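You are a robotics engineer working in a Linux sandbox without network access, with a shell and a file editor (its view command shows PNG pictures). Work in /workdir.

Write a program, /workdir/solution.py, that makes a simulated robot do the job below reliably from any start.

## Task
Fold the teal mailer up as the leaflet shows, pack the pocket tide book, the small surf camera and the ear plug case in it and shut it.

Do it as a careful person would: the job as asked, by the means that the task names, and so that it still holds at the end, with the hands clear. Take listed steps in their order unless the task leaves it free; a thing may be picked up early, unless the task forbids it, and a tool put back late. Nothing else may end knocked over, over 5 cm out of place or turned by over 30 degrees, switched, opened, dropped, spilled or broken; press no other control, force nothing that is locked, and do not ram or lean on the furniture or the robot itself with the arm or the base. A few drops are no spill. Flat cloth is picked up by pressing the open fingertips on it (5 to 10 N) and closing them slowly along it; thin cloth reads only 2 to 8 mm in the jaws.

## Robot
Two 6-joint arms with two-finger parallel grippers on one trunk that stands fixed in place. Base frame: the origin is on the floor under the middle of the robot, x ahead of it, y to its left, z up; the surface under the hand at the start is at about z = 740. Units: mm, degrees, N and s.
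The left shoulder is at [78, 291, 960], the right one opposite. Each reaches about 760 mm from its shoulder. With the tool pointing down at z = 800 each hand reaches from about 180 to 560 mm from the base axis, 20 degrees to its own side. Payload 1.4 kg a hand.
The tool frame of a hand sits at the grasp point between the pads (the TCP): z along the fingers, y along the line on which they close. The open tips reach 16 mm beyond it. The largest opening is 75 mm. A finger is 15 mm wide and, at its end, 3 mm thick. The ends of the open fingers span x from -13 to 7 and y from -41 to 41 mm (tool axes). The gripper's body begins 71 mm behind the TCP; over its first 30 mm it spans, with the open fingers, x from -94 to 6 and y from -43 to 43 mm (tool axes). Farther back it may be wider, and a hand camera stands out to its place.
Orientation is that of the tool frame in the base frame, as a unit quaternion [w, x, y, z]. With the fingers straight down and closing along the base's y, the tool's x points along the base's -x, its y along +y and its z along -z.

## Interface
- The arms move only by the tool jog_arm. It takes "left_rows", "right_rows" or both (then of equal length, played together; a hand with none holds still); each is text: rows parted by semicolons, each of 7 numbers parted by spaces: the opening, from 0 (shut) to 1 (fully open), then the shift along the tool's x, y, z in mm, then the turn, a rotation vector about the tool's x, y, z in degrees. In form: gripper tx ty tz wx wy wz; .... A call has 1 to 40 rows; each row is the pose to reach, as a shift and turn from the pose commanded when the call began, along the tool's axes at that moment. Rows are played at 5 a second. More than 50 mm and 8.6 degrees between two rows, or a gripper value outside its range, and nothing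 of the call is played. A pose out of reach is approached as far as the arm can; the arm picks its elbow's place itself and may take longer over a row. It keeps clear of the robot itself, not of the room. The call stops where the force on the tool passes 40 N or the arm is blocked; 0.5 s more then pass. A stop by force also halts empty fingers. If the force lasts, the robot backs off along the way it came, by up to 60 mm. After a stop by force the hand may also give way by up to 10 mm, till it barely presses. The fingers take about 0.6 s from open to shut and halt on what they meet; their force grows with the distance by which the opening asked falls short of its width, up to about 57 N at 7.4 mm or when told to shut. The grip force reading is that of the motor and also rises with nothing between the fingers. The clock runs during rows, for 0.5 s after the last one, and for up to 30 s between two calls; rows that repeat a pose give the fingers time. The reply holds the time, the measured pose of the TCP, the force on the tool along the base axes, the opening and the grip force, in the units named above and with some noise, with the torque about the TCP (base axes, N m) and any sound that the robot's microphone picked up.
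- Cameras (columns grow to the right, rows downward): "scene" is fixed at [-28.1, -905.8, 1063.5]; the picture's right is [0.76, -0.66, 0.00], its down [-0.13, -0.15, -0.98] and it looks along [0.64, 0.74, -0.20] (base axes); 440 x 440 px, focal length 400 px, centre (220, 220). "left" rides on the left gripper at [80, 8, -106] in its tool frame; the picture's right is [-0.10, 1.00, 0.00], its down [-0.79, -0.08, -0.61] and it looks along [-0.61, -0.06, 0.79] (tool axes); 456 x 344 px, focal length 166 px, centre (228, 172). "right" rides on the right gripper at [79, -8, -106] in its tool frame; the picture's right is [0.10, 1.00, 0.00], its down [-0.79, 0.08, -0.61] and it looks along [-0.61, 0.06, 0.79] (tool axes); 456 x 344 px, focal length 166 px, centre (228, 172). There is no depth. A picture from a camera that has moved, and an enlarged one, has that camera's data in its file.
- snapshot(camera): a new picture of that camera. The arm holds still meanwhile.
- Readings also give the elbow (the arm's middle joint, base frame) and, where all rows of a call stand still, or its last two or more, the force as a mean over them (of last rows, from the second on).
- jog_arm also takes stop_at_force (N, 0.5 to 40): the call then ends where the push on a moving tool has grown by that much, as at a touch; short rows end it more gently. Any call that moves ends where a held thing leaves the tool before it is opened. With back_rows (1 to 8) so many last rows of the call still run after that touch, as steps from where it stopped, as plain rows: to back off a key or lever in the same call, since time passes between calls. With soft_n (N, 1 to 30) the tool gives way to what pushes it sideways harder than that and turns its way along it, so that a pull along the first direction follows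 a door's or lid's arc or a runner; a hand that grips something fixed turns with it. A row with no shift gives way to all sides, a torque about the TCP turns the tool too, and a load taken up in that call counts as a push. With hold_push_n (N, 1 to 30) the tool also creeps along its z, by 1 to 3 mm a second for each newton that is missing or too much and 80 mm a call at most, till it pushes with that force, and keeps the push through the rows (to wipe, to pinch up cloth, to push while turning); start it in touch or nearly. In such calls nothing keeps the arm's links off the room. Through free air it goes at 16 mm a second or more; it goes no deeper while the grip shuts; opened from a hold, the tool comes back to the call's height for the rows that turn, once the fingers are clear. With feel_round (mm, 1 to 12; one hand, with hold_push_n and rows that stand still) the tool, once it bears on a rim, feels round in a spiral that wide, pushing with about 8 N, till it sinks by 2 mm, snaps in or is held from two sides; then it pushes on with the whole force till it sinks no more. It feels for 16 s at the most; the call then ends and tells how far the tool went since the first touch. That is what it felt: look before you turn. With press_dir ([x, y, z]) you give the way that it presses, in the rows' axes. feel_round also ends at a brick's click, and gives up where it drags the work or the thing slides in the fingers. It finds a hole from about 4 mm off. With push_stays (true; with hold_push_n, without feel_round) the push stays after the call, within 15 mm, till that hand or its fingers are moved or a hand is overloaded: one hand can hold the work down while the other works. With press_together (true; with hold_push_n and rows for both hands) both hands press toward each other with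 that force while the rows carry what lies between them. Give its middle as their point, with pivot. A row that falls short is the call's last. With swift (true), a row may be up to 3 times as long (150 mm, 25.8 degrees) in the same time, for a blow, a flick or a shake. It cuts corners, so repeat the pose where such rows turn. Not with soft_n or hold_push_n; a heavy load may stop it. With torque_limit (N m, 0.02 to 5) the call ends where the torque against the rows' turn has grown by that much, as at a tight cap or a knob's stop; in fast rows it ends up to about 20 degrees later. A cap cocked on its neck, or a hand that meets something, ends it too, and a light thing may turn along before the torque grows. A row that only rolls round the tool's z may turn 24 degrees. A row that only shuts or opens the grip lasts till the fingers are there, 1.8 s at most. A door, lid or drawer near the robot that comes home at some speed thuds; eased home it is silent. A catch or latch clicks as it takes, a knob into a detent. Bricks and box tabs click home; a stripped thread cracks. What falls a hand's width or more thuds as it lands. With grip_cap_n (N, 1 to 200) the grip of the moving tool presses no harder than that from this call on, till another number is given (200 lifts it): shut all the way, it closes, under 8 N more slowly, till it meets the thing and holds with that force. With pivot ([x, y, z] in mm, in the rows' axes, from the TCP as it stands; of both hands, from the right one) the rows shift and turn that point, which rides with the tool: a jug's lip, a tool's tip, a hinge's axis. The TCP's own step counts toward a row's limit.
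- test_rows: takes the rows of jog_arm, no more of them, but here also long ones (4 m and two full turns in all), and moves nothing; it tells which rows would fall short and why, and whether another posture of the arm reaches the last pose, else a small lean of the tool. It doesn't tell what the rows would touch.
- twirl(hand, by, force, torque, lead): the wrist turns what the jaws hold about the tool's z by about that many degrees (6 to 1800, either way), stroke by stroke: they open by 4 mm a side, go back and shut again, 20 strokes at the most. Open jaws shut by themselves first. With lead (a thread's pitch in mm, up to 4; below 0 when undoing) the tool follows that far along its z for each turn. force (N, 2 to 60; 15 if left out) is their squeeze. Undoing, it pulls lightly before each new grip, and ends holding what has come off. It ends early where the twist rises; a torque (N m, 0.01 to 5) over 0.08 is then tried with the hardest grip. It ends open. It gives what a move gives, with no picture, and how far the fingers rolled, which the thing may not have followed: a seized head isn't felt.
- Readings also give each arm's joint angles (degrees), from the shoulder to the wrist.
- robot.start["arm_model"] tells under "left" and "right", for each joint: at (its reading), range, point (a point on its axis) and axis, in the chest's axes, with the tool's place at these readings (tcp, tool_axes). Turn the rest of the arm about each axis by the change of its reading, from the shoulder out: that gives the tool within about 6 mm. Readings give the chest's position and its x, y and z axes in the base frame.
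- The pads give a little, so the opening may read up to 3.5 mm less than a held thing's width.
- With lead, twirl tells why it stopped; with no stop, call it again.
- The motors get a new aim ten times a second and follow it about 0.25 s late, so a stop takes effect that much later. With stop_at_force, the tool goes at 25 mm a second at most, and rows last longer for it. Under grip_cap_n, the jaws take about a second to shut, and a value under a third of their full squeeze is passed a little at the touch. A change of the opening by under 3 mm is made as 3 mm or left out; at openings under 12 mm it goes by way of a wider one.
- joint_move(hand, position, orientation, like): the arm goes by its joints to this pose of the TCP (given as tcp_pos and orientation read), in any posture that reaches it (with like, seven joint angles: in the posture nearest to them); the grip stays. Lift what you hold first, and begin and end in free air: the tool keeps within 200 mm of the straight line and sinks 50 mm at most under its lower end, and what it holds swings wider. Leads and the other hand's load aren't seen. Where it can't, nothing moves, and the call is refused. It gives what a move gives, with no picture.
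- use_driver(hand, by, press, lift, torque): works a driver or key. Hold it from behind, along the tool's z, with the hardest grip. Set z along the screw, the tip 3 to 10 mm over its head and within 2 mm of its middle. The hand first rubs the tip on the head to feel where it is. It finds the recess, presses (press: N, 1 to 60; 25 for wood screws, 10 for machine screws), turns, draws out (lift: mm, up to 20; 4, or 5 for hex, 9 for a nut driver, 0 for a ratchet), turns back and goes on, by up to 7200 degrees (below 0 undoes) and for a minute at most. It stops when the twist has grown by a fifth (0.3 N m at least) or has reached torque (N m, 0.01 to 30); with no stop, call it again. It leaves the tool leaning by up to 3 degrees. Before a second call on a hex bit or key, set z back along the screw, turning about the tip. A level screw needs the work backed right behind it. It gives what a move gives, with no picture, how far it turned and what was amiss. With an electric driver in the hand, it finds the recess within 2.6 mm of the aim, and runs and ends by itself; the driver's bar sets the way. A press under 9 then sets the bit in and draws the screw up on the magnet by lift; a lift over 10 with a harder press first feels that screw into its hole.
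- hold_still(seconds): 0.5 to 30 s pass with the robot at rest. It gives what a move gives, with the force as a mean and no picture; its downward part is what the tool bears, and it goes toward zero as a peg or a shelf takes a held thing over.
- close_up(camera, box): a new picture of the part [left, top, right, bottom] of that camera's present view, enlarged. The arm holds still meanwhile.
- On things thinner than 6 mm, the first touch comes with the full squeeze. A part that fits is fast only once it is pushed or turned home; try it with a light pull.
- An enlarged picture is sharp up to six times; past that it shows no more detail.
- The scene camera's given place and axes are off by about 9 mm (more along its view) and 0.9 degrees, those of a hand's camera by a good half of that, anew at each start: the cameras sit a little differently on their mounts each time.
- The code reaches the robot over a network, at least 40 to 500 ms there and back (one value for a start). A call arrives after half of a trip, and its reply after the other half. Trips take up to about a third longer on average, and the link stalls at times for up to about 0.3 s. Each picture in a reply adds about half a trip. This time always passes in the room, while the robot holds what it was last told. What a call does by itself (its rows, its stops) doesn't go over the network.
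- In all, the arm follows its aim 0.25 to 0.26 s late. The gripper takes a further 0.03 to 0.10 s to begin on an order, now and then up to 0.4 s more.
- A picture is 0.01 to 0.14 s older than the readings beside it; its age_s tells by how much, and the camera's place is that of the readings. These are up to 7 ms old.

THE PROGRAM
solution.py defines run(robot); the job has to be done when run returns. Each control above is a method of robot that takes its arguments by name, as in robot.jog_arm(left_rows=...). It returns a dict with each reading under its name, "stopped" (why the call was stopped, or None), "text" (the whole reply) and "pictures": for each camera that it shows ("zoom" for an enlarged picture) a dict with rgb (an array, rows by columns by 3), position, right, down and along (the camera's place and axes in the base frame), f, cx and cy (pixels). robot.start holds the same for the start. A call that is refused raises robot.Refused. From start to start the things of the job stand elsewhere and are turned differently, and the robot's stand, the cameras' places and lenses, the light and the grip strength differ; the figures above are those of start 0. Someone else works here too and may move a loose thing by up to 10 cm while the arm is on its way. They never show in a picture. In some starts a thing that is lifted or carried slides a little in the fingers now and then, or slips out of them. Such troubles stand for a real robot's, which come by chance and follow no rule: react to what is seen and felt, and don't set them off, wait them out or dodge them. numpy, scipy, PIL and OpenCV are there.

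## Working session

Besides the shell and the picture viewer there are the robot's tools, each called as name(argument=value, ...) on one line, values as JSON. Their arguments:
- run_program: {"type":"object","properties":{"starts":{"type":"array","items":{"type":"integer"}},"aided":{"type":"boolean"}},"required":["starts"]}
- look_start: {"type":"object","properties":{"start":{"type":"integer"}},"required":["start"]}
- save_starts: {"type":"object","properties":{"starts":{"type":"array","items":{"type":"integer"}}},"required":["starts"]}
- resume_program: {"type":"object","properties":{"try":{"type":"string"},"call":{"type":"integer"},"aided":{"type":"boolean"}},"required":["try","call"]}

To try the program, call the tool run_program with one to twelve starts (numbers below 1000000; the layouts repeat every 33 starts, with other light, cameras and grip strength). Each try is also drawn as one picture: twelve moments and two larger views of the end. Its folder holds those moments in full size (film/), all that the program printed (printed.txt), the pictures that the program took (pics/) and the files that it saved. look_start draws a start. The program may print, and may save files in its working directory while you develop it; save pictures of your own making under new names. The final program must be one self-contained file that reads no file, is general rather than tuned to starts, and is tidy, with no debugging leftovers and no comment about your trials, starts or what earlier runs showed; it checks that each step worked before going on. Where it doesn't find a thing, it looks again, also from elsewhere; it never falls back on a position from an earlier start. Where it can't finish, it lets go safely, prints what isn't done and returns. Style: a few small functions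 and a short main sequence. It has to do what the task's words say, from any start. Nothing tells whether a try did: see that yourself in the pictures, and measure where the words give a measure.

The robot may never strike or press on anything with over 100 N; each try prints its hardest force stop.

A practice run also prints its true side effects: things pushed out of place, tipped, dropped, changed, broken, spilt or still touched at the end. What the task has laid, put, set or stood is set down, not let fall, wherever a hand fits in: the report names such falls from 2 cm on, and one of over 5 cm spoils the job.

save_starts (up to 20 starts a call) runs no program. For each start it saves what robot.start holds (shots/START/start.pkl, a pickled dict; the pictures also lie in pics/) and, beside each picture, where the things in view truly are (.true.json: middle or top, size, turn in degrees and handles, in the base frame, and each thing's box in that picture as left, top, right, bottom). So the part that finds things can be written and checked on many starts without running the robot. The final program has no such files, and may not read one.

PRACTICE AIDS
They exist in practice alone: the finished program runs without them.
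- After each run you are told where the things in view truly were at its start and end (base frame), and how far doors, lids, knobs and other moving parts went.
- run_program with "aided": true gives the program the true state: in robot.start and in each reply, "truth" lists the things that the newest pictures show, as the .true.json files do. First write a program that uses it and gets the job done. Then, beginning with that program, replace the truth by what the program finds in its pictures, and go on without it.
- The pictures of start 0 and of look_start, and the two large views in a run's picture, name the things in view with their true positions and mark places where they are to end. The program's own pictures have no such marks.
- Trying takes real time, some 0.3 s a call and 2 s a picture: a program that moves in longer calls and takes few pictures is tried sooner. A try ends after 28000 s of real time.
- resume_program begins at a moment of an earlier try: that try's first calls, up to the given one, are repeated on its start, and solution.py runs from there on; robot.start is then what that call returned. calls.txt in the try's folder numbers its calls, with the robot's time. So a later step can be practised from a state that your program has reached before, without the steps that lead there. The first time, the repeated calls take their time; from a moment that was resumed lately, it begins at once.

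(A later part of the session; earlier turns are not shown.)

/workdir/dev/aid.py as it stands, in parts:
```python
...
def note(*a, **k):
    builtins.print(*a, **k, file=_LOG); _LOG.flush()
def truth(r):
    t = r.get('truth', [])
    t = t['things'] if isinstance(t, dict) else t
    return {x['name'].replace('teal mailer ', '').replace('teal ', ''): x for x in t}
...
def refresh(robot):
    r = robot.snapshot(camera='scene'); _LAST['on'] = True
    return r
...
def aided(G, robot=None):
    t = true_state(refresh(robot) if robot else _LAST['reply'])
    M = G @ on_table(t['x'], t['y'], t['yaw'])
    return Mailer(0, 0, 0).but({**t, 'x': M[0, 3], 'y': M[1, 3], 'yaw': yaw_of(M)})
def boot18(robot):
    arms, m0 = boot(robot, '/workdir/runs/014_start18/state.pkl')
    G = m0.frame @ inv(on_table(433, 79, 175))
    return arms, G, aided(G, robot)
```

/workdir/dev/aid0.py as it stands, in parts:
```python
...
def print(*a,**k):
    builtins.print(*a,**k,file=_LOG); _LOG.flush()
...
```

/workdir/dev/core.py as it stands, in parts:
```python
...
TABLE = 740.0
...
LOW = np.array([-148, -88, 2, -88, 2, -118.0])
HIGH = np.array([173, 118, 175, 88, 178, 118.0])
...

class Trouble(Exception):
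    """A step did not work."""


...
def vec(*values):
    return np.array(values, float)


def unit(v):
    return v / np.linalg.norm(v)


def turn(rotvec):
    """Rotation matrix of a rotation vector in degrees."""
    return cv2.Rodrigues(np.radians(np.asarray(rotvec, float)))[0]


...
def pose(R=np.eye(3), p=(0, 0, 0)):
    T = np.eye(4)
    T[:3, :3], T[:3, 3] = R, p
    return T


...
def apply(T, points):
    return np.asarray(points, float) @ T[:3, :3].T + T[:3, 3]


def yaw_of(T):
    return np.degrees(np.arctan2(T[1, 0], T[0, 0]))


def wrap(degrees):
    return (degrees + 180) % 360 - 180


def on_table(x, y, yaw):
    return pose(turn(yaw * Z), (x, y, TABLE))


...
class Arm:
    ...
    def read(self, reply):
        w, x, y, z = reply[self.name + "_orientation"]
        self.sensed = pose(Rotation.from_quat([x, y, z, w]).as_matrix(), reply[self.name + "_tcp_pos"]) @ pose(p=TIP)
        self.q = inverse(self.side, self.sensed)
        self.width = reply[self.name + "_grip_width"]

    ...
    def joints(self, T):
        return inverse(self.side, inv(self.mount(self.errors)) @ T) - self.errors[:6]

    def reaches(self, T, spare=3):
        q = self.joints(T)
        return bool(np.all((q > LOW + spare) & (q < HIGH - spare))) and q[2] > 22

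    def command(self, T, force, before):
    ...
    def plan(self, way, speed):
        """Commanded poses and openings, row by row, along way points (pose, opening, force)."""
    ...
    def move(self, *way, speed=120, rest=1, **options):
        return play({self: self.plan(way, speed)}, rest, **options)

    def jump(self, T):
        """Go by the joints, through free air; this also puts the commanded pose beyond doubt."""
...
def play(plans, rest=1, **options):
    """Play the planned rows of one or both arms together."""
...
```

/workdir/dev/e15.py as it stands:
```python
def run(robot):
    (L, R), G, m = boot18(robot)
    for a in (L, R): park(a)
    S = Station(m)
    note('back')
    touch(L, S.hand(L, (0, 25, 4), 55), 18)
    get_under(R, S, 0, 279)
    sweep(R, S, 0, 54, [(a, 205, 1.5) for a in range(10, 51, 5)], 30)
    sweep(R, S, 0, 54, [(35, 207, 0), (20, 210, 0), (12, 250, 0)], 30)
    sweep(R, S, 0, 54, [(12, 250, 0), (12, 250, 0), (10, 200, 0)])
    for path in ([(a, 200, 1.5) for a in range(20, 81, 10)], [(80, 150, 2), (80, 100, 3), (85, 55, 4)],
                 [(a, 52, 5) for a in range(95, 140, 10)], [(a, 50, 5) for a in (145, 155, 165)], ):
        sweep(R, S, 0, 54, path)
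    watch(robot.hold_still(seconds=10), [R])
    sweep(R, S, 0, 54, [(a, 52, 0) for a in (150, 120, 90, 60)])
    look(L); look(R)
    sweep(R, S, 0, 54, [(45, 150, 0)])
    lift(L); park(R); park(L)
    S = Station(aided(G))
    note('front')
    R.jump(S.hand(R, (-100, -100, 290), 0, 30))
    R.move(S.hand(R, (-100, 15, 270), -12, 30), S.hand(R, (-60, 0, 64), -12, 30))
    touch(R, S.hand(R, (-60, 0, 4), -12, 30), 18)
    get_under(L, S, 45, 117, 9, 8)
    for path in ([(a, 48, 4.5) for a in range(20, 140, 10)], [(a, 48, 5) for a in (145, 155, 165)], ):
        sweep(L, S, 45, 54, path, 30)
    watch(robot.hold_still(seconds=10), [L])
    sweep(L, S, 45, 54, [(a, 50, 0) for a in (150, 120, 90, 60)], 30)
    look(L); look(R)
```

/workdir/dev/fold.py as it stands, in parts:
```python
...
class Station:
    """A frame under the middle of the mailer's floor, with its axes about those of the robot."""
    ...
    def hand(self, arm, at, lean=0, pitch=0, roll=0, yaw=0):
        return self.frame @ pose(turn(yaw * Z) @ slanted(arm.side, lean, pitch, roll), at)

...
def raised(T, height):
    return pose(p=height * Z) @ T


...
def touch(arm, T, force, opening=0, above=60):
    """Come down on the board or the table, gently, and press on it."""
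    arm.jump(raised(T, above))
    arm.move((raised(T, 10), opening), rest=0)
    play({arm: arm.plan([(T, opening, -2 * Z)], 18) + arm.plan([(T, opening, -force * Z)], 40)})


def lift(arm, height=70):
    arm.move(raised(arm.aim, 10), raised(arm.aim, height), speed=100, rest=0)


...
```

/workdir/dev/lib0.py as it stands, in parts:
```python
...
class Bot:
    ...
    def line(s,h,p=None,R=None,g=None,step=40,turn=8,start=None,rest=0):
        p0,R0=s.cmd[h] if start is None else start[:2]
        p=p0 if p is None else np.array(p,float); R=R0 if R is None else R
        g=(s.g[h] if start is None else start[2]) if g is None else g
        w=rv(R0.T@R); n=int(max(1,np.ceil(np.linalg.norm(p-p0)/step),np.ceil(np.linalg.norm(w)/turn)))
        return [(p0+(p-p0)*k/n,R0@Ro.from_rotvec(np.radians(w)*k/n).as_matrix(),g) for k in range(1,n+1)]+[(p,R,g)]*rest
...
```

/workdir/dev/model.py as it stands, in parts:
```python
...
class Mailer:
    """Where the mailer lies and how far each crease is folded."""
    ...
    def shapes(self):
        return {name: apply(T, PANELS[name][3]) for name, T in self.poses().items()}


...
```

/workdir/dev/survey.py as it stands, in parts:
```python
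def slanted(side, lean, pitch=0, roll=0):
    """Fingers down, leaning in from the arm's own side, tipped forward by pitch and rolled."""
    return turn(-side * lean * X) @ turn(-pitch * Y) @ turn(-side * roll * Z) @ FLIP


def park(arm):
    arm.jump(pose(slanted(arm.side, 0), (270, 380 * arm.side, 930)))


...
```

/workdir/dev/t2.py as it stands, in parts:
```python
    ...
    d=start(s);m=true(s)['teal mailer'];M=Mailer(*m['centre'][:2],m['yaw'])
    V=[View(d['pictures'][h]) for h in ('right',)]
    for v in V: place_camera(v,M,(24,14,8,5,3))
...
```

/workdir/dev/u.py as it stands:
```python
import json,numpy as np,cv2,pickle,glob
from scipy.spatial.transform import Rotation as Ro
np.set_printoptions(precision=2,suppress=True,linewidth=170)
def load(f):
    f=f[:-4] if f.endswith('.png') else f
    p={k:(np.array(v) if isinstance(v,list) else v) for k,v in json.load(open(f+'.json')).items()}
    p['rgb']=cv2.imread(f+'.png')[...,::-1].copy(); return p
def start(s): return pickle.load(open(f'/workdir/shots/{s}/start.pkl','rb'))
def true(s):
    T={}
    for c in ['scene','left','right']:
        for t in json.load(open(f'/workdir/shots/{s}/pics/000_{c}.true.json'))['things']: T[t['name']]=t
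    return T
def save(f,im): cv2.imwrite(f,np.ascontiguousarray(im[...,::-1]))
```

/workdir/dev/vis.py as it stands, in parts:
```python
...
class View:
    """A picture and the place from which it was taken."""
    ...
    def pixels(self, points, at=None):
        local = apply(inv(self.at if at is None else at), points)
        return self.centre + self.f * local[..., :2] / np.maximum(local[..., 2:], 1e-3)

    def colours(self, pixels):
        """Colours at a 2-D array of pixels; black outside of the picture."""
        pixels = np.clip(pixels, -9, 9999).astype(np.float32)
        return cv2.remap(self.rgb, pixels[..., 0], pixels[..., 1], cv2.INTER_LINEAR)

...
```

```bash
cd /workdir; tail -n +15 runs/032*/log.txt | cut -c1-300
```

```text
t30 r[ 426.9 -202.8  803.4] e[-0.5 -0.1 -1.5] F[-3.  1.  2.] w30 M(433 79 175 t0) tu1 ba15 li1
t32 r[ 427.5 -165.4  775. ] e[-2.5 -0.5 -1.1] F[ 1. -2.  1.] w0 M(433 79 175 t0) tu1 li1 ba16
t37 r[440.3  -1.6 939. ] e[-1.2  1.5  0.6] F[-1. -2. -0.] w0 M(433 79 175 t0) tu3 li10 ba74
t40 r[442.6  32.7 804.9] e[-1.   5.9  8.7] F[-3. -4.  2.] w0 M(433 79 175 t0) ba94 li1 tu1
t42 r[445.9  73.9 784.6] e[-0.6  5.6  6.4] F[-4. -5.  5.] w0 M(433 79 175 t0) ba138 li1 Lbe-5 Rbe-5 tu1
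t44 r[446.7  79.7 776.5] e[-0.7 -0.1 22.2] F[-6. -8. 13.] w0 M(433 79 175 t0) ba146 li-3 Lbe-26 Rbe-26 tu1
t54 r[446.7  79.7 776.5] e[-0.7 -0.1 22.2] F[-4. -8. 11.] w0 M(433 79 175 t0) ba148 li-5 Lbe-31 Lw-1 Rbe-31 tu1
t57 r[439.5   4.1 784.2] e[-2.6 -1.5 -2.3] F[ 2.  1. -2.] w0 M(433 79 175 t0) ba87 Rbe-15 Lbe-15 Lw-1
t60 r[434.6 -75.4 846.6] e[-1.9 -1.2 -0.9] F[ 1.  0. -1.] w0 M(433 79 175 t0) ba87 tu1 Lbe-15 Lw-1
t62 l[448.3 111.  811.4] e[-1.2  0.6 -2.6] F[ 1. -0. -2.] w0 M(433 79 175 t0) ba87 tu1 Lw-1 Lbe-15
t63 r[ 275.  -379.7  929.4] e[ 5.   0.3 -0.6] F[4. 0. 1.] w0 M(433 79 175 t0) ba87 Lw-1 Lbe-15 tu1
t65 l[275.5 379.3 928.9] e[ 5.5 -0.7 -1.1] F[4. 0. 1.] w0 M(433 79 175 t0) Rbe-15 tu1 ba87
front
t66 r[ 340.3   -6.7 1030.8] e[-0.6  0.6  0.8] F[-3. -5. -4.] w0 M(433 79 175 t0) tu1 Rbe-15 Lw-1 ba87
```

```bash
cd /workdir
cd dev
python3 - <<'E'
s=open('e15.py').read()
s=s.replace("""    R.jump(S.hand(R, (-100, -100, 290), 0, 30))
    R.move(S.hand(R, (-100, 15, 270), -12, 30), S.hand(R, (-60, 0, 64), -12, 30))
""","""    R.jump(S.hand(R, (-190, -130, 170), 0, 10))
    R.move(S.hand(R, (-190, 20, 170), -12, 10), S.hand(R, (-60, 0, 64), -12, 30))
""")
a=s.index("    for a in (L, R): park(a)"); b=s.index("    note('front')")
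s=s[:a]+"    S = Station(m)\n"+s[b:]
open('e17.py','w').write(s)
E
./mk.sh core.py model.py vis.py survey.py aid.py fold.py e17.py; tail -4 ../runs/032*/calls.txt
```

```text
26 62.0 s jog_arm
27 63.2 s joint_move
28 64.7 s joint_move
29 66.3 s joint_move
```

resume_program(try="032_start18", call=28, aided=true)

```text
start 18: the program crashed; ended at 67 s after 2 calls; force stops 0; side effects: none; picture: runs/033_start18/film.png
truly, at the start (base frame, mm): teal mailer middle [433.0, 79.0, 741.0], turned 175.0 degrees; pocket tide book middle [633.0, 312.0, 748.0], turned 135.0 degrees; teal mailer inside top [432.0, 75.0, 743.0], turned 175.0 degrees; small surf camera middle [420.0, -291.0, 752.0], turned 172.0 degrees; ear plug case middle [297.0, 305.0, 749.0], turned -176.0 degrees; teal mailer right back ear middle [315.0, 4.0, 741.0], turned to 0.0 degrees (shut 90.0, open 0.0); teal mailer right lid wing middle [316.0, -82.0, 741.0], turned to 0.0 degrees (shut 90.0, open 0.0); teal mailer right wall top middle [276.0, 92.0, 741.0], turned to -0.0 degrees (shut 90.0, open 0.0); teal mailer right inner wall middle [242.0, 95.0, 741.0], turned to -0.0 degrees (shut 90.0, open 0.0); teal mailer right outer wall middle [311.0, 89.0, 741.0], turned to -0.0 degrees (shut 90.0, open 0.0); teal mailer right front ear middle [329.0, 172.0, 741.0], turned to -0.0 degrees (shut 90.0, open 0.0); teal mailer back wall middle [426.0, -7.0, 741.0], turned to -0.0 degrees (shut 90.0, open 0.0); teal mailer lid middle [418.0, -90.0, 741.0], turned to -0.0 degrees (shut 90.0, open 0.0); teal mailer front wall middle [440.0, 164.0, 741.0], turned to 0.0 degrees (shut 90.0, open 0.0); teal mailer tuck flap middle [412.0, -170.0, 741.0], turned to -0.0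 degrees (shut 90.0, open 0.0); teal mailer left lid wing middle [521.0, -99.0, 741.0], turned to 0.0 degrees (shut 90.0, open 0.0)
truly, at the end (base frame, mm): teal mailer middle [433.0, 79.0, 741.0], turned 175.0 degrees; pocket tide book middle [633.0, 312.0, 748.0], turned 135.0 degrees; teal mailer inside top [433.0, 75.0, 743.0], turned 175.0 degrees; small surf camera middle [420.0, -291.0, 752.0], turned 172.0 degrees; ear plug case middle [297.0, 305.0, 749.0], turned -176.0 degrees; teal mailer right lid wing middle [326.0, 28.0, 857.0], turned to -0.0 degrees (shut 90.0, open 0.0); teal mailer right back ear middle [318.0, 27.0, 771.0], turned to -14.9 degrees (shut 90.0, open 0.0); teal mailer tuck flap middle [428.0, 16.0, 937.0], turned to 1.3 degrees (shut 90.0, open 0.0); teal mailer lid middle [428.0, 20.0, 857.0], turned to -0.1 degrees (shut 90.0, open 0.0); teal mailer right inner wall middle [242.0, 95.0, 742.0], turned to -0.0 degrees (shut 90.0, open 0.0); teal mailer right wall top middle [276.0, 92.0, 742.0], turned to -0.0 degrees (shut 90.0, open 0.0); teal mailer right outer wall middle [311.0, 89.0, 742.0], turned to 0.0 degrees (shut 90.0, open 0.0); teal mailer back wall middle [428.0, 24.0, 773.0], turned to 87.3 degrees (shut 90.0, open 0.0); teal mailer right front ear middle [329.0, 172.0, 742.0], turned to 0.0 degrees (shut 90.0, open 0.0); teal mailer left lid wing middle [530.0, 11.0, 857.0], turned to -1.1 degrees (shut 90.0, open 0.0); teal mailer front wall middle [440.0, 164.0, 742.0], turned to 0.0 degrees (shut 90.0, open 0.0)
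truly, parts that move: teal mailer right back ear turns from 90 (shut) to 0 (open) degrees: 0 at the start, -31.3 to 0 on the way, -14.9 at the end; teal mailer right lid wing turns from 90 (shut) to 0 (open) degrees: 0 at the start, 0 to 0 on the way, -0 at the end; teal mailer right wall top turns from 90 (shut) to 0 (open) degrees: -0 at the start, -0 to -0 on the way, -0 at the end; teal mailer right inner wall turns from 90 (shut) to 0 (open) degrees: -0 at the start, -0 to -0 on the way, -0 at the end; teal mailer right outer wall turns from 90 (shut) to 0 (open) degrees: -0 at the start, -0 to -0 on the way, 0 at the end; teal mailer right front ear turns from 90 (shut) to 0 (open) degrees: -0 at the start, -0 to -0 on the way, 0 at the end; teal mailer back wall turns from 90 (shut) to 0 (open) degrees: -0 at the start, -0 to 147.8 on the way, 87.3 at the end; teal mailer lid turns from 90 (shut) to 0 (open) degrees: -0 at the start, -5.4 to 12.2 on the way, -0.1 at the end
Traceback (most recent call last):
  File "solution.py", line 639, in run
    R.move(S.hand(R, (-190, 20, 170), -12, 10), S.hand(R, (-60, 0, 64), -12, 30))
    ~~~~~~^^^^^^^^^^^^^^^^^^^^^^^^^^^^^^^^^^^^^^^^^^^^^^^^^^^^^^^^^^^^^^^^^^^^^^^
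  File "solution.py", line 177, in move
    return play({self: self.plan(way, speed)}, rest, **options)
                       ~~~~~~~~~^^^^^^^^^^^^
  File "solution.py", line 165, in plan
    rows.append((self.command(step, F + (force - F) * k / count, before), opening))
                 ~~~~~~~~~~~~^^^^^^^^^^^^^^^^^^^^^^^^^^^^^^^^^^^^^^^^^^^
  File "solution.py", line 146, in command
    raise Trouble(f"the {self.name} hand cannot reach {T[:3, 3].round()}")
<run_path>.Trouble: the right hand cannot reach [260. 119. 910.]
```

```bash
cd /workdir; cat runs/033*/log.txt | cut -c1-300
```

```text
front
t66 r[246.8 -32.2 909.7] e[-2.3 -1.4 -0.3] F[ 1. -1. -0.] w0 M(433 79 175 t0) Rbe-15 tu1 ba87 Lw-1
```

```bash
cd /workdir/dev; python3 - <<'E'
from u import *
for s in range(33):
    T=true(s); f=lambda n:('(%4.0f %4.0f %4.0f)'%(*T[n]['centre'][:2],T[n]['yaw'])) if n in T else '       -        '
    print(s, f('teal mailer'),'book',f('pocket tide book'),'case',f('ear plug case'),'cam',f('small surf camera'))
E
```

```text
0 ( 510  -36  142) book ( 487  432  -22) case ( 439  225   54) cam ( 601 -334  -12)
1 ( 453  200 -178) book ( 563  454  177) case ( 305  400   51) cam ( 338 -148  -45)
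2 ( 398  -26  -48) book ( 521  270   -7) case ( 380  239  -33) cam ( 307 -185  -11)
3 ( 395  125 -108) book ( 588  416   66) case ( 589  275  -17) cam ( 556  -96  126)
4 ( 522  -15  123) book ( 661  318 -180) case ( 397  285  -96) cam ( 537 -226  -72)
5 ( 333   43   44) book ( 524  318  -80) case ( 499  466  -45) cam ( 343 -202 -120)
6 ( 321   35  -76) book ( 402  311   -6) case ( 293  347  110) cam ( 285 -328  -20)
7 ( 384  -16  -21) book ( 490  318 -153) case ( 346  307  -91) cam ( 338 -390 -108)
8 ( 474  177 -142) book ( 391  387   94) case ( 591  426   -5) cam ( 417  -70  123)
9 ( 394  -67  -76) book ( 475  265  149) case ( 301  332  177) cam ( 335 -362 -117)
10 ( 455  133  -82) book ( 445  435  107) case ( 537  351  -85) cam ( 388 -269  -25)
11 ( 401  217 -132) book ( 459  499  111) case ( 246  299  113) cam ( 271 -278  -51)
12 ( 288  -13  -73) book ( 371  309  151) case ( 289  400   84) cam ( 359 -267  152)
13 ( 433  -20 -111) book ( 356  221 -168) case ( 655  131   66) cam ( 539 -280   14)
14 ( 392   20 -118) book ( 580  266  -95) case ( 463  360   -7) cam ( 382 -236  124)
15 ( 397  -41  -68) book ( 405  311  -29) case ( 463  197   22) cam ( 312 -288  -96)
16 ( 479  114 -151) book ( 622  322  131) case ( 510  353  -17) cam ( 451 -395 -149)
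17 ( 481  127   56) book ( 412  414   90) case ( 472  564  165) cam ( 314 -170  -21)
18 ( 433   79  175) book ( 633  312  135) case ( 297  305 -176) cam ( 420 -291  172)
19 ( 509   -9   52) book ( 493  333  130) case ( 367  343  -94) cam ( 524 -267 -146)
20 ( 437  218 -124) book ( 381  473   22) case ( 293  377  -38) cam ( 308  -65  105)
21 ( 506   23   28) book ( 522  325   86) case ( 272  409  -27) cam ( 462 -305  -48)
22 ( 420   56  -75) book ( 670  356   61) case ( 448  497   91) cam ( 629 -203  -35)
23 ( 364  126  129) book ( 276  466  171) case ( 424  378  -74) cam ( 362 -322   63)
24 ( 452  -22   56) book ( 552  341 -101) case ( 464  215   91) cam ( 290 -381 -108)
25 ( 475  101  102) book ( 485  395 -110) case ( 242  368  -18) cam ( 286 -301  168)
26 ( 424  158  -13) book ( 355  539  -66) case ( 310  417  170) cam ( 410  -32  -55)
27 ( 455  101  -73) book ( 501  470 -107) case ( 529  365  149) cam ( 303 -127 -124)
28 ( 271    6  -79) book ( 408  387   61) case ( 426  255  -28) cam ( 339 -356   13)
29 ( 320  195   46) book ( 513  449   33) case ( 332  451   63) cam ( 305 -157   69)
30 ( 483   96  152) book ( 563  404 -107) case ( 572  274  -31) cam ( 270 -205  107)
31 ( 493  -45    3) book ( 390  302  -81) case ( 297  187 -124) cam ( 265 -260  109)
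32 ( 414   -1  -32) book ( 373  451  151) case ( 350  275  128) cam ( 406 -365  -10)
```

```bash
cd /workdir/dev; cat > t3.py <<'E'
from u import *
for f in ('core','model','vis'): exec(open(f+'.py').read())
note=print
tiles=[]
for s in range(33):
    st=start(s); T=true(s); m=T['teal mailer']; M=Mailer(*m['centre'][:2],m['yaw'])
    pts=np.concatenate(list(M.shapes().values()))
    grid=np.stack(np.meshgrid(np.arange(800,50,-5.),np.arange(650,-650,-5.),[740.],indexing='ij'),-1)[:,:,0]
    ims=[]
    for c in ('left','right'):
        v=View(st['pictures'][c]); ims.append(v.colours(v.pixels(grid)))
    im=np.where(grid[...,1:2]>0,ims[0],ims[1]).astype(np.uint8).copy()
    for x in (200,300,400): cv2.line(im,(0,(800-x)//5),(12,(800-x)//5),(255,255,255),1); cv2.line(im,(124,(800-x)//5),(136,(800-x)//5),(255,255,255),1)
    b=pts[:,0].min(); cv2.line(im,(60,int(800-b)//5),(200,int(800-b)//5),(255,0,255),1)
    cv2.circle(im,((650-110)//5,(800-int(np.clip(b+160,380,470)))//5),235//5,(0,255,0),1)
    cv2.putText(im,'%d %d'%(s,b),(2,12),0,.45,(255,255,0),1); tiles.append(im)
tiles+= [tiles[0]*0]*2
save('../v/a.png',np.vstack([np.hstack(tiles[i:i+5]) for i in range(0,35,5)]))
E
python3 t3.py
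```

```text
(no output)
```

View /workdir/v/a.png

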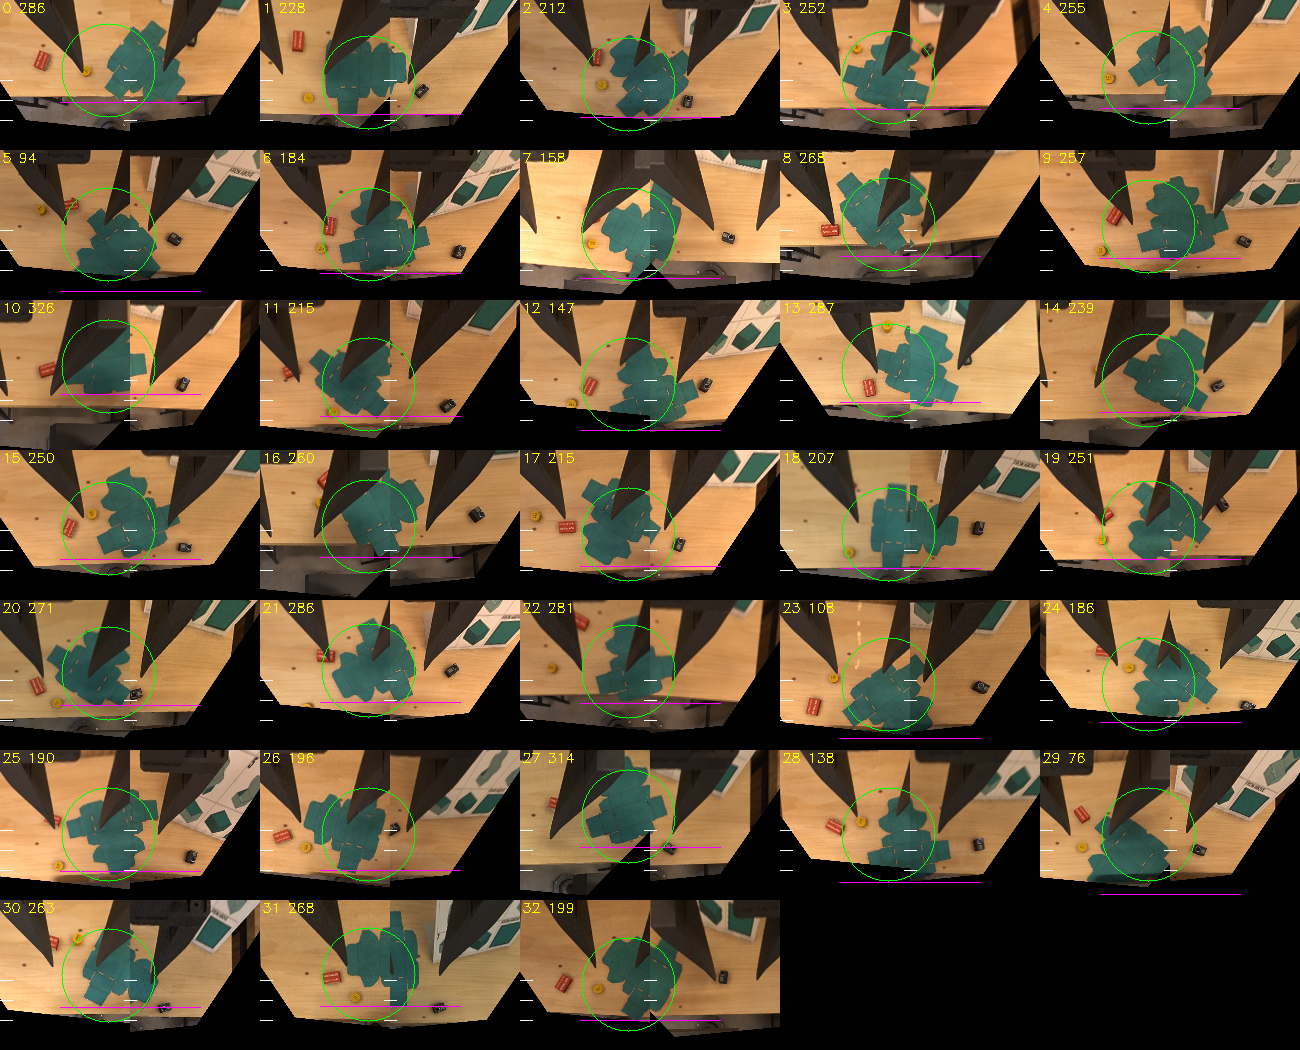

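```bash
cd /workdir
cd dev
python3 - <<'E'
s=open('core.py').read()
s=s.replace("""        q = self.joints(T)
        return bool(np.all((q > LOW + spare) & (q < HIGH - spare))) and q[2] > 22
""","""        q, hull = self.joints(T), apply(T, HULL)
        on_body = (hull[:, 0] < 170) & (hull[:, 2] < 860) & (np.abs(hull[:, 1]) < 470)
        return bool(np.all((q > LOW + spare) & (q < HIGH - spare)) and q[2] > 28 and not on_body.any())
""")
s=s.replace("""

class Trouble""","""HULL = np.array([(x, y, z) for y in (-43, 43) for x, z in ((4, 0), (-96, -87), (4, -87), (-96, -180), (4, -180))]
                + [(100, y, z) for y in (-25, 25) for z in (-105, -150)])  # corners of the hand and its camera


class Trouble""",1)
open('core.py','w').write(s)
E
cat >> aid.py <<'E'
ITEM_NAMES = {'book': 'pocket tide book', 'camera': 'small surf camera', 'case': 'ear plug case'}
def true_item(G, robot, name):
    t = truth(refresh(robot))[ITEM_NAMES[name]]
    M = G @ on_table(*t['centre'][:2], t['yaw'])
    return vec(M[0, 3], M[1, 3], yaw_of(M))
E
cat > slide.py <<'E'
# ---------------------------------------------------------------- sliding the flat blank

NOTCHES = [((136, -56), (1, -1), (-136, 56), (-1, 1)), ((136, 56), (1, 1), (-136, -56), (-1, -1)),
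           ((78, 218), (1, 0.4), (-136, -56), (-1, -1)), ((-78, 218), (-1, 0.4), (136, -56), (1, -1))]


def upright(arm, point):
    """The most upright pose in which the fingers' ends reach a point, or None."""
    away = np.degrees(np.arctan2(point[1] - 300 * arm.side, point[0] - 60))
    for pitch in np.arange(0, 41, 2):
        T = pose(turn(0.7 * away * Z) @ slanted(arm.side, 0, pitch), point)
        if arm.reaches(T) and arm.reaches(raised(T, 45)):
            return T


def squeezing(arms, place, corners, edge, gap=5):
    """Both hands' poses in two opposite corners of the blank, if they can be there."""
    poses = [upright(arm, apply(on_table(*place), (*(corner + gap * vec(*out)), 1))) for arm, (corner, out) in zip(arms, corners)]
    if poses[0] is None or poses[1] is None or min(T[0, 3] for T in poses) < edge + 12:
        return None
    apart = poses[0][:3, 3] - poses[1][:3, 3]
    return poses if apart[1] > 0.3 * abs(apart[0]) else None


def stroke(arms, start, goal, edge):
    """The pair of corners and the blank's places with which it gets nearest to the goal in one go."""
    best = (0, None, None)
    change = vec(goal[0] - start[0], goal[1] - start[1], wrap(goal[2] - start[2]))
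    for a, a_out, b, b_out in NOTCHES:
        for corners in (((a, a_out), (b, b_out)), ((b, b_out), (a, a_out))):
            if squeezing(arms, start, corners, edge, 13) is None:
                continue
            places = [start]
            for part in (change * (1, 1, 0), change * (0, 0, 1)):
                count = int(np.linalg.norm(part * (1, 1, 2.5)) / 12) + 1
                for _ in range(count):
                    if squeezing(arms, places[-1] + part / count, corners, edge) is None:
                        break
                    places.append(places[-1] + part / count)
            gain = np.linalg.norm((places[-1] - start) * (1, 1, 2.5))
            if gain > best[0] + 10:
                best = (gain, corners, places)
    return best[1:]


def slide(arms, corners, places, edge):
    """Squeeze the blank lightly between two fingertips in its corners and take it along."""
    for arm, T in zip(arms, squeezing(arms, places[0], corners, edge, 13)):
        touch(arm, T, 3, above=45)
    rows = {arm: [] for arm in arms}
    for index, place in enumerate(places[:1] + places):
        poses = squeezing(arms, place, corners, edge)
        for arm, T, other in zip(arms, poses, poses[::-1]):
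            rows[arm] += arm.plan([(T, 0, 4 * unit(other[:3, 3] - T[:3, 3]) - 3 * Z)], 130 if index else 30)
        count = max(len(part) for part in rows.values())
        rows = {arm: part + part[-1:] * (count - len(part)) for arm, part in rows.items()}
    play(rows, rest=2)
    play({arm: arm.plan([(T, 0), raised(T, 45)], 80) for arm, T in zip(arms, squeezing(arms, places[-1], corners, edge - 20, 9) or poses)})


E
cat > items.py <<'E'
# ---------------------------------------------------------------- the things to pack

SIZES = {"book": (80, 52, 16), "camera": (58, 40, 24), "case": (46, 46, 18)}


def grasp(arm, name, place):
    """A pose from which the jaws close on the thing, or None."""
    x, y, yaw = place
    away = np.degrees(np.arctan2(y - 300 * arm.side, x - 60))
    yaws = {"book": [yaw, yaw + 180], "camera": [yaw + 90 * k for k in range(4)], "case": [away]}[name]
    for pitch in (0, 10, 20, 30, 38):
        for yaw in sorted(yaws, key=lambda yaw: abs(wrap(yaw - away))):
            T = pose(turn(yaw * Z) @ slanted(arm.side, 0, pitch), (x, y, TABLE + 3))
            if arm.reaches(T) and arm.reaches(raised(T, 50)):
                return T


def pick(arm, T, width):
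    touch(arm, T, 2, 75, 50)
    arm.move((T, 0, -Z), rest=7, grip_cap_n=25)
    return abs(arm.width - width) < 6


def put(arm, T, opening=75):
    arm.move((raised(T, 8), 0), rest=0)
    arm.move((T, 0, -2 * Z), speed=18)
    arm.move((T, opening), rest=3)
    lift(arm)


E
cat > e18.py <<'E'
def run(robot):
    arms, G, m = boot18(robot); L, R = arms
    for a in arms: park(a)
    edge = 205
    for name, arm, y in (('case', L, 645), ('camera', R, -340)):
        T = grasp(arm, name, true_item(G, robot, name))
        note(name, pick(arm, T, SIZES[name][1]))
        goal = pose(slanted(arm.side, 0, np.degrees(np.arccos(-T[2, 2]))), (320, y, TABLE + 3))
        arm.move((raised(T, 18), 0), (raised(goal, 18), 0))
        put(arm, goal); park(arm)
    for k in range(5):
        m = aided(G, robot); start = vec(m['x'], m['y'], m['yaw']); goal = vec(370, 110, 0)
        if np.linalg.norm(start[:2] - goal[:2]) < 20 and abs(wrap(start[2])) < 6: break
        corners, places = stroke(arms, start, goal, edge)
        note(corners, places[-1])
        slide(arms, corners, places, edge)
        for a in arms: park(a)
E
./mk.sh core.py model.py vis.py survey.py aid.py fold.py slide.py items.py e18.py
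```

```text
(no output)
```

resume_program(try="014_start18", call=1, aided=true)

```text
start 18: the program crashed; ended at 100 s after 59 calls; force stops 0; side effects: none; picture: runs/034_start18/film.png
truly, at the start (base frame, mm): teal mailer middle [433.0, 79.0, 741.0], turned 175.0 degrees; pocket tide book middle [633.0, 312.0, 748.0], turned 135.0 degrees; teal mailer inside top [432.0, 75.0, 743.0], turned 175.0 degrees; small surf camera middle [420.0, -291.0, 752.0], turned 172.0 degrees; ear plug case middle [297.0, 305.0, 749.0], turned -176.0 degrees; teal mailer right back ear middle [315.0, 4.0, 741.0], turned to 0.0 degrees (shut 90.0, open 0.0); teal mailer right lid wing middle [316.0, -82.0, 741.0], turned to 0.0 degrees (shut 90.0, open 0.0); teal mailer right wall top middle [276.0, 92.0, 741.0], turned to -0.0 degrees (shut 90.0, open 0.0); teal mailer right inner wall middle [242.0, 95.0, 741.0], turned to -0.0 degrees (shut 90.0, open 0.0); teal mailer right outer wall middle [311.0, 89.0, 741.0], turned to -0.0 degrees (shut 90.0, open 0.0); teal mailer right front ear middle [329.0, 172.0, 741.0], turned to -0.0 degrees (shut 90.0, open 0.0); teal mailer back wall middle [426.0, -7.0, 741.0], turned to -0.0 degrees (shut 90.0, open 0.0); teal mailer lid middle [418.0, -90.0, 741.0], turned to -0.0 degrees (shut 90.0, open 0.0); teal mailer front wall middle [440.0, 164.0, 741.0], turned to 0.0 degrees (shut 90.0, open 0.0); teal mailer tuck flap middle [412.0, -170.0, 741.0], turned to -0.0 degrees (shut 90.0, open 0.0); teal mailer left lid wing middle [521.0, -99.0, 741.0], turned to 0.0 degrees (shut 90.0, open 0.0)
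truly, at the end (base frame, mm): teal mailer middle [364.0, 107.0, 742.0], turned 24.0 degrees; pocket tide book middle [633.0, 312.0, 748.0], turned 135.0 degrees; teal mailer inside top [363.0, 111.0, 743.0], turned 24.0 degrees; small surf camera middle [498.0, -302.0, 752.0], turned 176.0 degrees; ear plug case middle [319.0, 631.0, 749.0], turned -177.0 degrees; teal mailer tuck flap middle [262.0, 335.0, 741.0], turned to -0.0 degrees (shut 90.0, open 0.0); teal mailer lid middle [295.0, 262.0, 741.0], turned to 0.0 degrees (shut 90.0, open 0.0); teal mailer right lid wing middle [389.0, 304.0, 742.0], turned to 1.0 degrees (shut 90.0, open 0.0); teal mailer left lid wing middle [201.0, 220.0, 742.0], turned to 0.1 degrees (shut 90.0, open 0.0); teal mailer back wall middle [329.0, 186.0, 742.0], turned to -0.0 degrees (shut 90.0, open 0.0); teal mailer right back ear middle [431.0, 230.0, 742.0], turned to 0.7 degrees (shut 90.0, open 0.0); teal mailer left back ear middle [228.0, 139.0, 742.0], turned to 0.1 degrees (shut 90.0, open 0.0); teal mailer right outer wall middle [476.0, 158.0, 742.0], turned to -0.0 degrees (shut 90.0, open 0.0); teal mailer right wall top middle [508.0, 172.0, 742.0], turned to 0.4 degrees (shut 90.0, open 0.0); teal mailer left outer wall middle [253.0, 57.0, 742.0], turned to 0.1 degrees (shut 90.0, open 0.0); teal mailer right inner wall middle [539.0, 186.0, 742.0], turned to 0.1 degrees (shut 90.0, open 0.0)
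truly, parts that move: teal mailer right back ear turns from 90 (shut) to 0 (open) degrees: 0 at the start, 0 to 0.7 on the way, 0.7 at the end; teal mailer right lid wing turns from 90 (shut) to 0 (open) degrees: 0 at the start, 0 to 1 on the way, 1 at the end; teal mailer right wall top turns from 90 (shut) to 0 (open) degrees: -0 at the start, -0 to 0.5 on the way, 0.4 at the end; teal mailer right inner wall turns from 90 (shut) to 0 (open) degrees: -0 at the start, -0 to 0.1 on the way, 0.1 at the end; teal mailer right outer wall turns from 90 (shut) to 0 (open) degrees: -0 at the start, -0.1 to 0.1 on the way, -0 at the end; teal mailer right front ear turns from 90 (shut) to 0 (open) degrees: -0 at the start, -0.4 to 0.1 on the way, 0.1 at the end; teal mailer back wall turns from 90 (shut) to 0 (open) degrees: -0 at the start, -0.1 to 0.1 on the way, -0 at the end; teal mailer lid turns from 90 (shut) to 0 (open) degrees: -0 at the start, -0 to 0.1 on the way, 0 at the end
Traceback (most recent call last):
  File "solution.py", line 746, in run
    note(corners, places[-1])
                  ~~~~~~^^^^
TypeError: 'NoneType' object is not subscriptable
```

```bash
cd /workdir; cat runs/034*/log.txt | cut -c1-300
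```

```text
t2 l[270.2 383.1 929.3] e[ 0.2  3.1 -0.7] F[3. 1. 1.] w75 M(433 79 175 t0) 
t4 r[ 272.  -379.6  929.7] e[ 2.   0.4 -0.3] F[3. 1. 2.] w75 M(433 79 175 t0) 
t5 l[311.1 310.2 796.7] e[3.1 1.  3.7] F[2. 0. 2.] w75 M(433 79 175 t0) 
t6 l[304.9 309.2 751.8] e[-3.2  0.  -1.2] F[1. 0. 2.] w75 M(433 79 175 t0) 
t8 l[303.6 309.8 742.3] e[-4.5  0.6 -0.7] F[-1.  0.  6.] w75 M(433 79 175 t0) 
t11 l[304.6 310.1 742.4] e[-3.4  0.9 -0.6] F[2. 2. 4.] w44 M(433 79 175 t0) 
case True
t15 l[318.6 647.3 759.2] e[-1.4  2.3 -1.8] F[-3. -5.  1.] w44 M(433 79 175 t0) 
t16 l[317.4 645.9 750. ] e[-2.6  0.9 -1. ] F[1. 0. 2.] w44 M(433 79 175 t0) 
t17 l[316.  644.5 744.7] e[-4.  -0.5  1.7] F[1. 0. 6.] w44 M(433 79 175 t0) 
t18 l[315.6 632.5 746.6] e[ -4.4 -12.5   3.6] F[ 2. -3.  5.] w74 M(433 79 175 t0) 
t20 l[320.3 645.  813.1] e[ 0.3 -0.   0.1] F[-3. -3. -1.] w75 M(433 79 175 t0) 
t22 l[275.  380.2 928.4] e[ 5.   0.2 -1.6] F[ 3.  2. -0.] w75 M(433 79 175 t0) 
t23 r[ 437.4 -285.5  795.3] e[-3.5 -0.8  2.3] F[ 2.  0. -1.] w75 M(433 79 175 t0) 
t24 r[ 438.5 -285.5  751.3] e[-2.4 -0.8 -1.7] F[ 1. -1.  2.] w75 M(433 79 175 t0) 
t26 r[ 438.6 -285.4  740.7] e[-2.3 -0.6 -2.3] F[-0.  0.  5.] w75 M(433 79 175 t0) 
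t28 r[ 439.  -285.4  740.8] e[-1.9 -0.7 -2.2] F[ 1. -0.  0.] w36 M(433 79 175 t0) 
camera True
t31 r[ 318.8 -338.6  761.8] e[-1.2  1.4  0.8] F[ 2. -0. -1.] w1 M(433 79 175 t0) 
t32 r[ 316.8 -340.5  750.1] e[-3.2 -0.5 -0.9] F[0. 1. 1.] w1 M(433 79 175 t0) 
t33 r[ 317.6 -340.2  740.4] e[-2.4 -0.2 -2.6] F[0. 1. 4.] w1 M(433 79 175 t0) 
t34 r[ 318.  -315.3  745. ] e[-2.  24.7  2. ] F[1. 6. 7.] w74 M(433 79 175 t0) 
t36 r[ 321.  -339.4  813.9] e[1.  0.6 0.9] F[ 1.  2. -3.] w75 M(433 79 175 t0) 
t37 r[ 271.6 -377.7  926.7] e[ 1.6  2.3 -3.3] F[-0.  1. -2.] w75 M(433 79 175 t0) 
(((136, -56), (1, -1)), ((-136, 56), (-1, 1))) [414.4  96.   42.8]
t39 l[306.8 162.2 791.3] e[ 2.8 -2.6  5.3] F[1. 1. 2.] w75 M(433 79 175 t0) 
t40 l[300.4 165.4 750.1] e[-3.6  0.6 -0.9] F[ 1. -1.  0.] w59 M(433 79 175 t0) 
t42 l[301.3 165.8 745.1] e[-2.7  1.   4.1] F[-1. -0. 10.] w22 M(433 79 175 t0) 
t43 r[583.8   8.2 783.6] e[-7.7  2.1 -2.4] F[2. 2. 0.] w75 M(433 78 175 t0) 
t47 r[588.4  13.3 747.1] e[-3.1  7.2 -3.9] F[-2. -0.  1.] w16 M(433 78 175 t0) 
t49 r[588.   11.3 743.8] e[-3.6  5.2  2.8] F[-2. -0.  7.] w0 M(433 78 175 t0) 
t57 l[507.4 162.7 744.4] e[-51.9  15.7   3.4] F[3. 2. 6.] w0 r[303.8  53.5 745.4] e[34.2  8.5  4.4] F[-1. -4.  4.] w0 M(404 60 103 t0) 
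t59 l[565.2 147.  783.9] e[ 0.2  0.2 -2.1] F[ 2. -0. -2.] w0 r[265.3  44.  785.9] e[ 1.4 -1.1 -0.1] F[ 1. -0. -1.] w0 M(402 59 101 t0) 
t61 l[273.9 382.4 928.5] e[ 3.9  2.4 -1.5] F[4. 1. 0.] w0 M(402 59 101 t0) 
t62 r[ 274.3 -383.6  929.6] e[ 4.3 -3.6 -0.4] F[ 3. -0.  2.] w0 M(402 59 101 t0) 
(((136, 56), (1, 1)), ((-136, -56), (-1, -1))) [370.  110.   23.2]
t64 l[322.8 196.3 791.5] e[ 4.1 -0.1  5.5] F[-1.  1.  2.] w0 M(402 59 101 t0) 
t65 l[315.7 198.2 750. ] e[-3.1  1.8 -1. ] F[0. 1. 2.] w0 M(402 59 101 t0) 
t67 l[315.2 198.8 742. ] e[-3.5  2.4  1. ] F[-2.  1.  8.] w0 M(402 59 101 t0) 
t69 r[510.8 -66.1 786.4] e[-4.6  0.5  0.4] F[4. 2. 1.] w0 M(402 59 101 t0) 
t70 r[510.8 -65.8 746.7] e[-4.6  0.8 -4.3] F[-3. -1.  1.] w0 M(402 59 101 t0) 
t72 r[511.6 -65.9 741.6] e[-3.9  0.7  0.6] F[2. 1. 6.] w0 M(402 59 101 t0) 
t78 l[465.8 234.  742. ] e[-9.8 12.5  1. ] F[-2.  5.  5.] w0 r[268.5  -5.  742.1] e[ 4.1 -3.4  1.1] F[-4. -6.  3.] w0 M(360 107 26 t0) 
t80 l[478.4 225.2 785.5] e[ 2.8  3.6 -0.5] F[-4.  2. -1.] w0 r[264.6  -1.3 785.2] e[ 0.2  0.2 -0.8] F[ 0. -1. -1.] w0 M(359 109 24 t7) Rw1
t82 l[273.8 382.9 928.1] e[ 3.8  2.9 -1.9] F[ 3. -0.  1.] w0 M(359 109 24 t7) Rw1
t83 r[ 274.6 -382.9  928.7] e[ 4.6 -2.9 -1.3] F[ 4. -0.  1.] w0 M(372 102 28 t0) Rw1
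(((136, 56), (1, 1)), ((-136, -56), (-1, -1))) [370.  110.   24.8]
t85 l[481.6 241.2 790.4] e[-1.7  1.3  4.4] F[-8.  1. -0.] w0 M(372 102 28 t0) Rw1
t86 l[482.  240.6 750.5] e[-1.4  0.6 -0.5] F[1. 0. 2.] w0 M(372 102 28 t0) Rw1
t88 l[480.7 240.8 741.2] e[-2.6  0.8  0.2] F[-3. -0.  6.] w0 M(372 102 28 t0) Rw1
t90 r[287.9 -25.5 789.1] e[-1.6 -0.4  3.1] F[-2. -4.  0.] w0 M(372 102 28 t0) Rw1
t91 r[286.8 -25.8 750.4] e[-2.6 -0.7 -0.6] F[-1. -2.  2.] w0 M(372 102 28 t0) Rw1
t92 r[286.8 -26.4 741.1] e[-2.6 -1.4  0.1] F[-0.  1.  7.] w0 M(372 102 28 t0) Rw1
t95 l[477.  231.7 741.9] e[4.6 7.1 0.9] F[-1.  6.  5.] w0 r[271.7  -4.8 741.8] e[ 4.1 -0.3  0.8] F[-3. -3.  2.] w0 M(367 109 24 t0) Rw1
t97 l[477.  233.6 785.3] e[ 2.7  3.8 -0.7] F[-0.  0. -2.] w0 r[268.8 -10.  786.9] e[ 3.1 -0.2  0.9] F[-0.  0. -1.] w0 M(364 107 24 t0) Rbe1 Rw1
t98 l[274.  382.7 929.6] e[ 4.   2.7 -0.4] F[ 1. -1.  0.] w0 M(364 107 24 t0) Rw1
t100 r[ 274.7 -383.4  929.5] e[ 4.7 -3.4 -0.5] F[ 2. -0.  1.] w0 M(364 107 24 t0) Rw1 Rbe1
```

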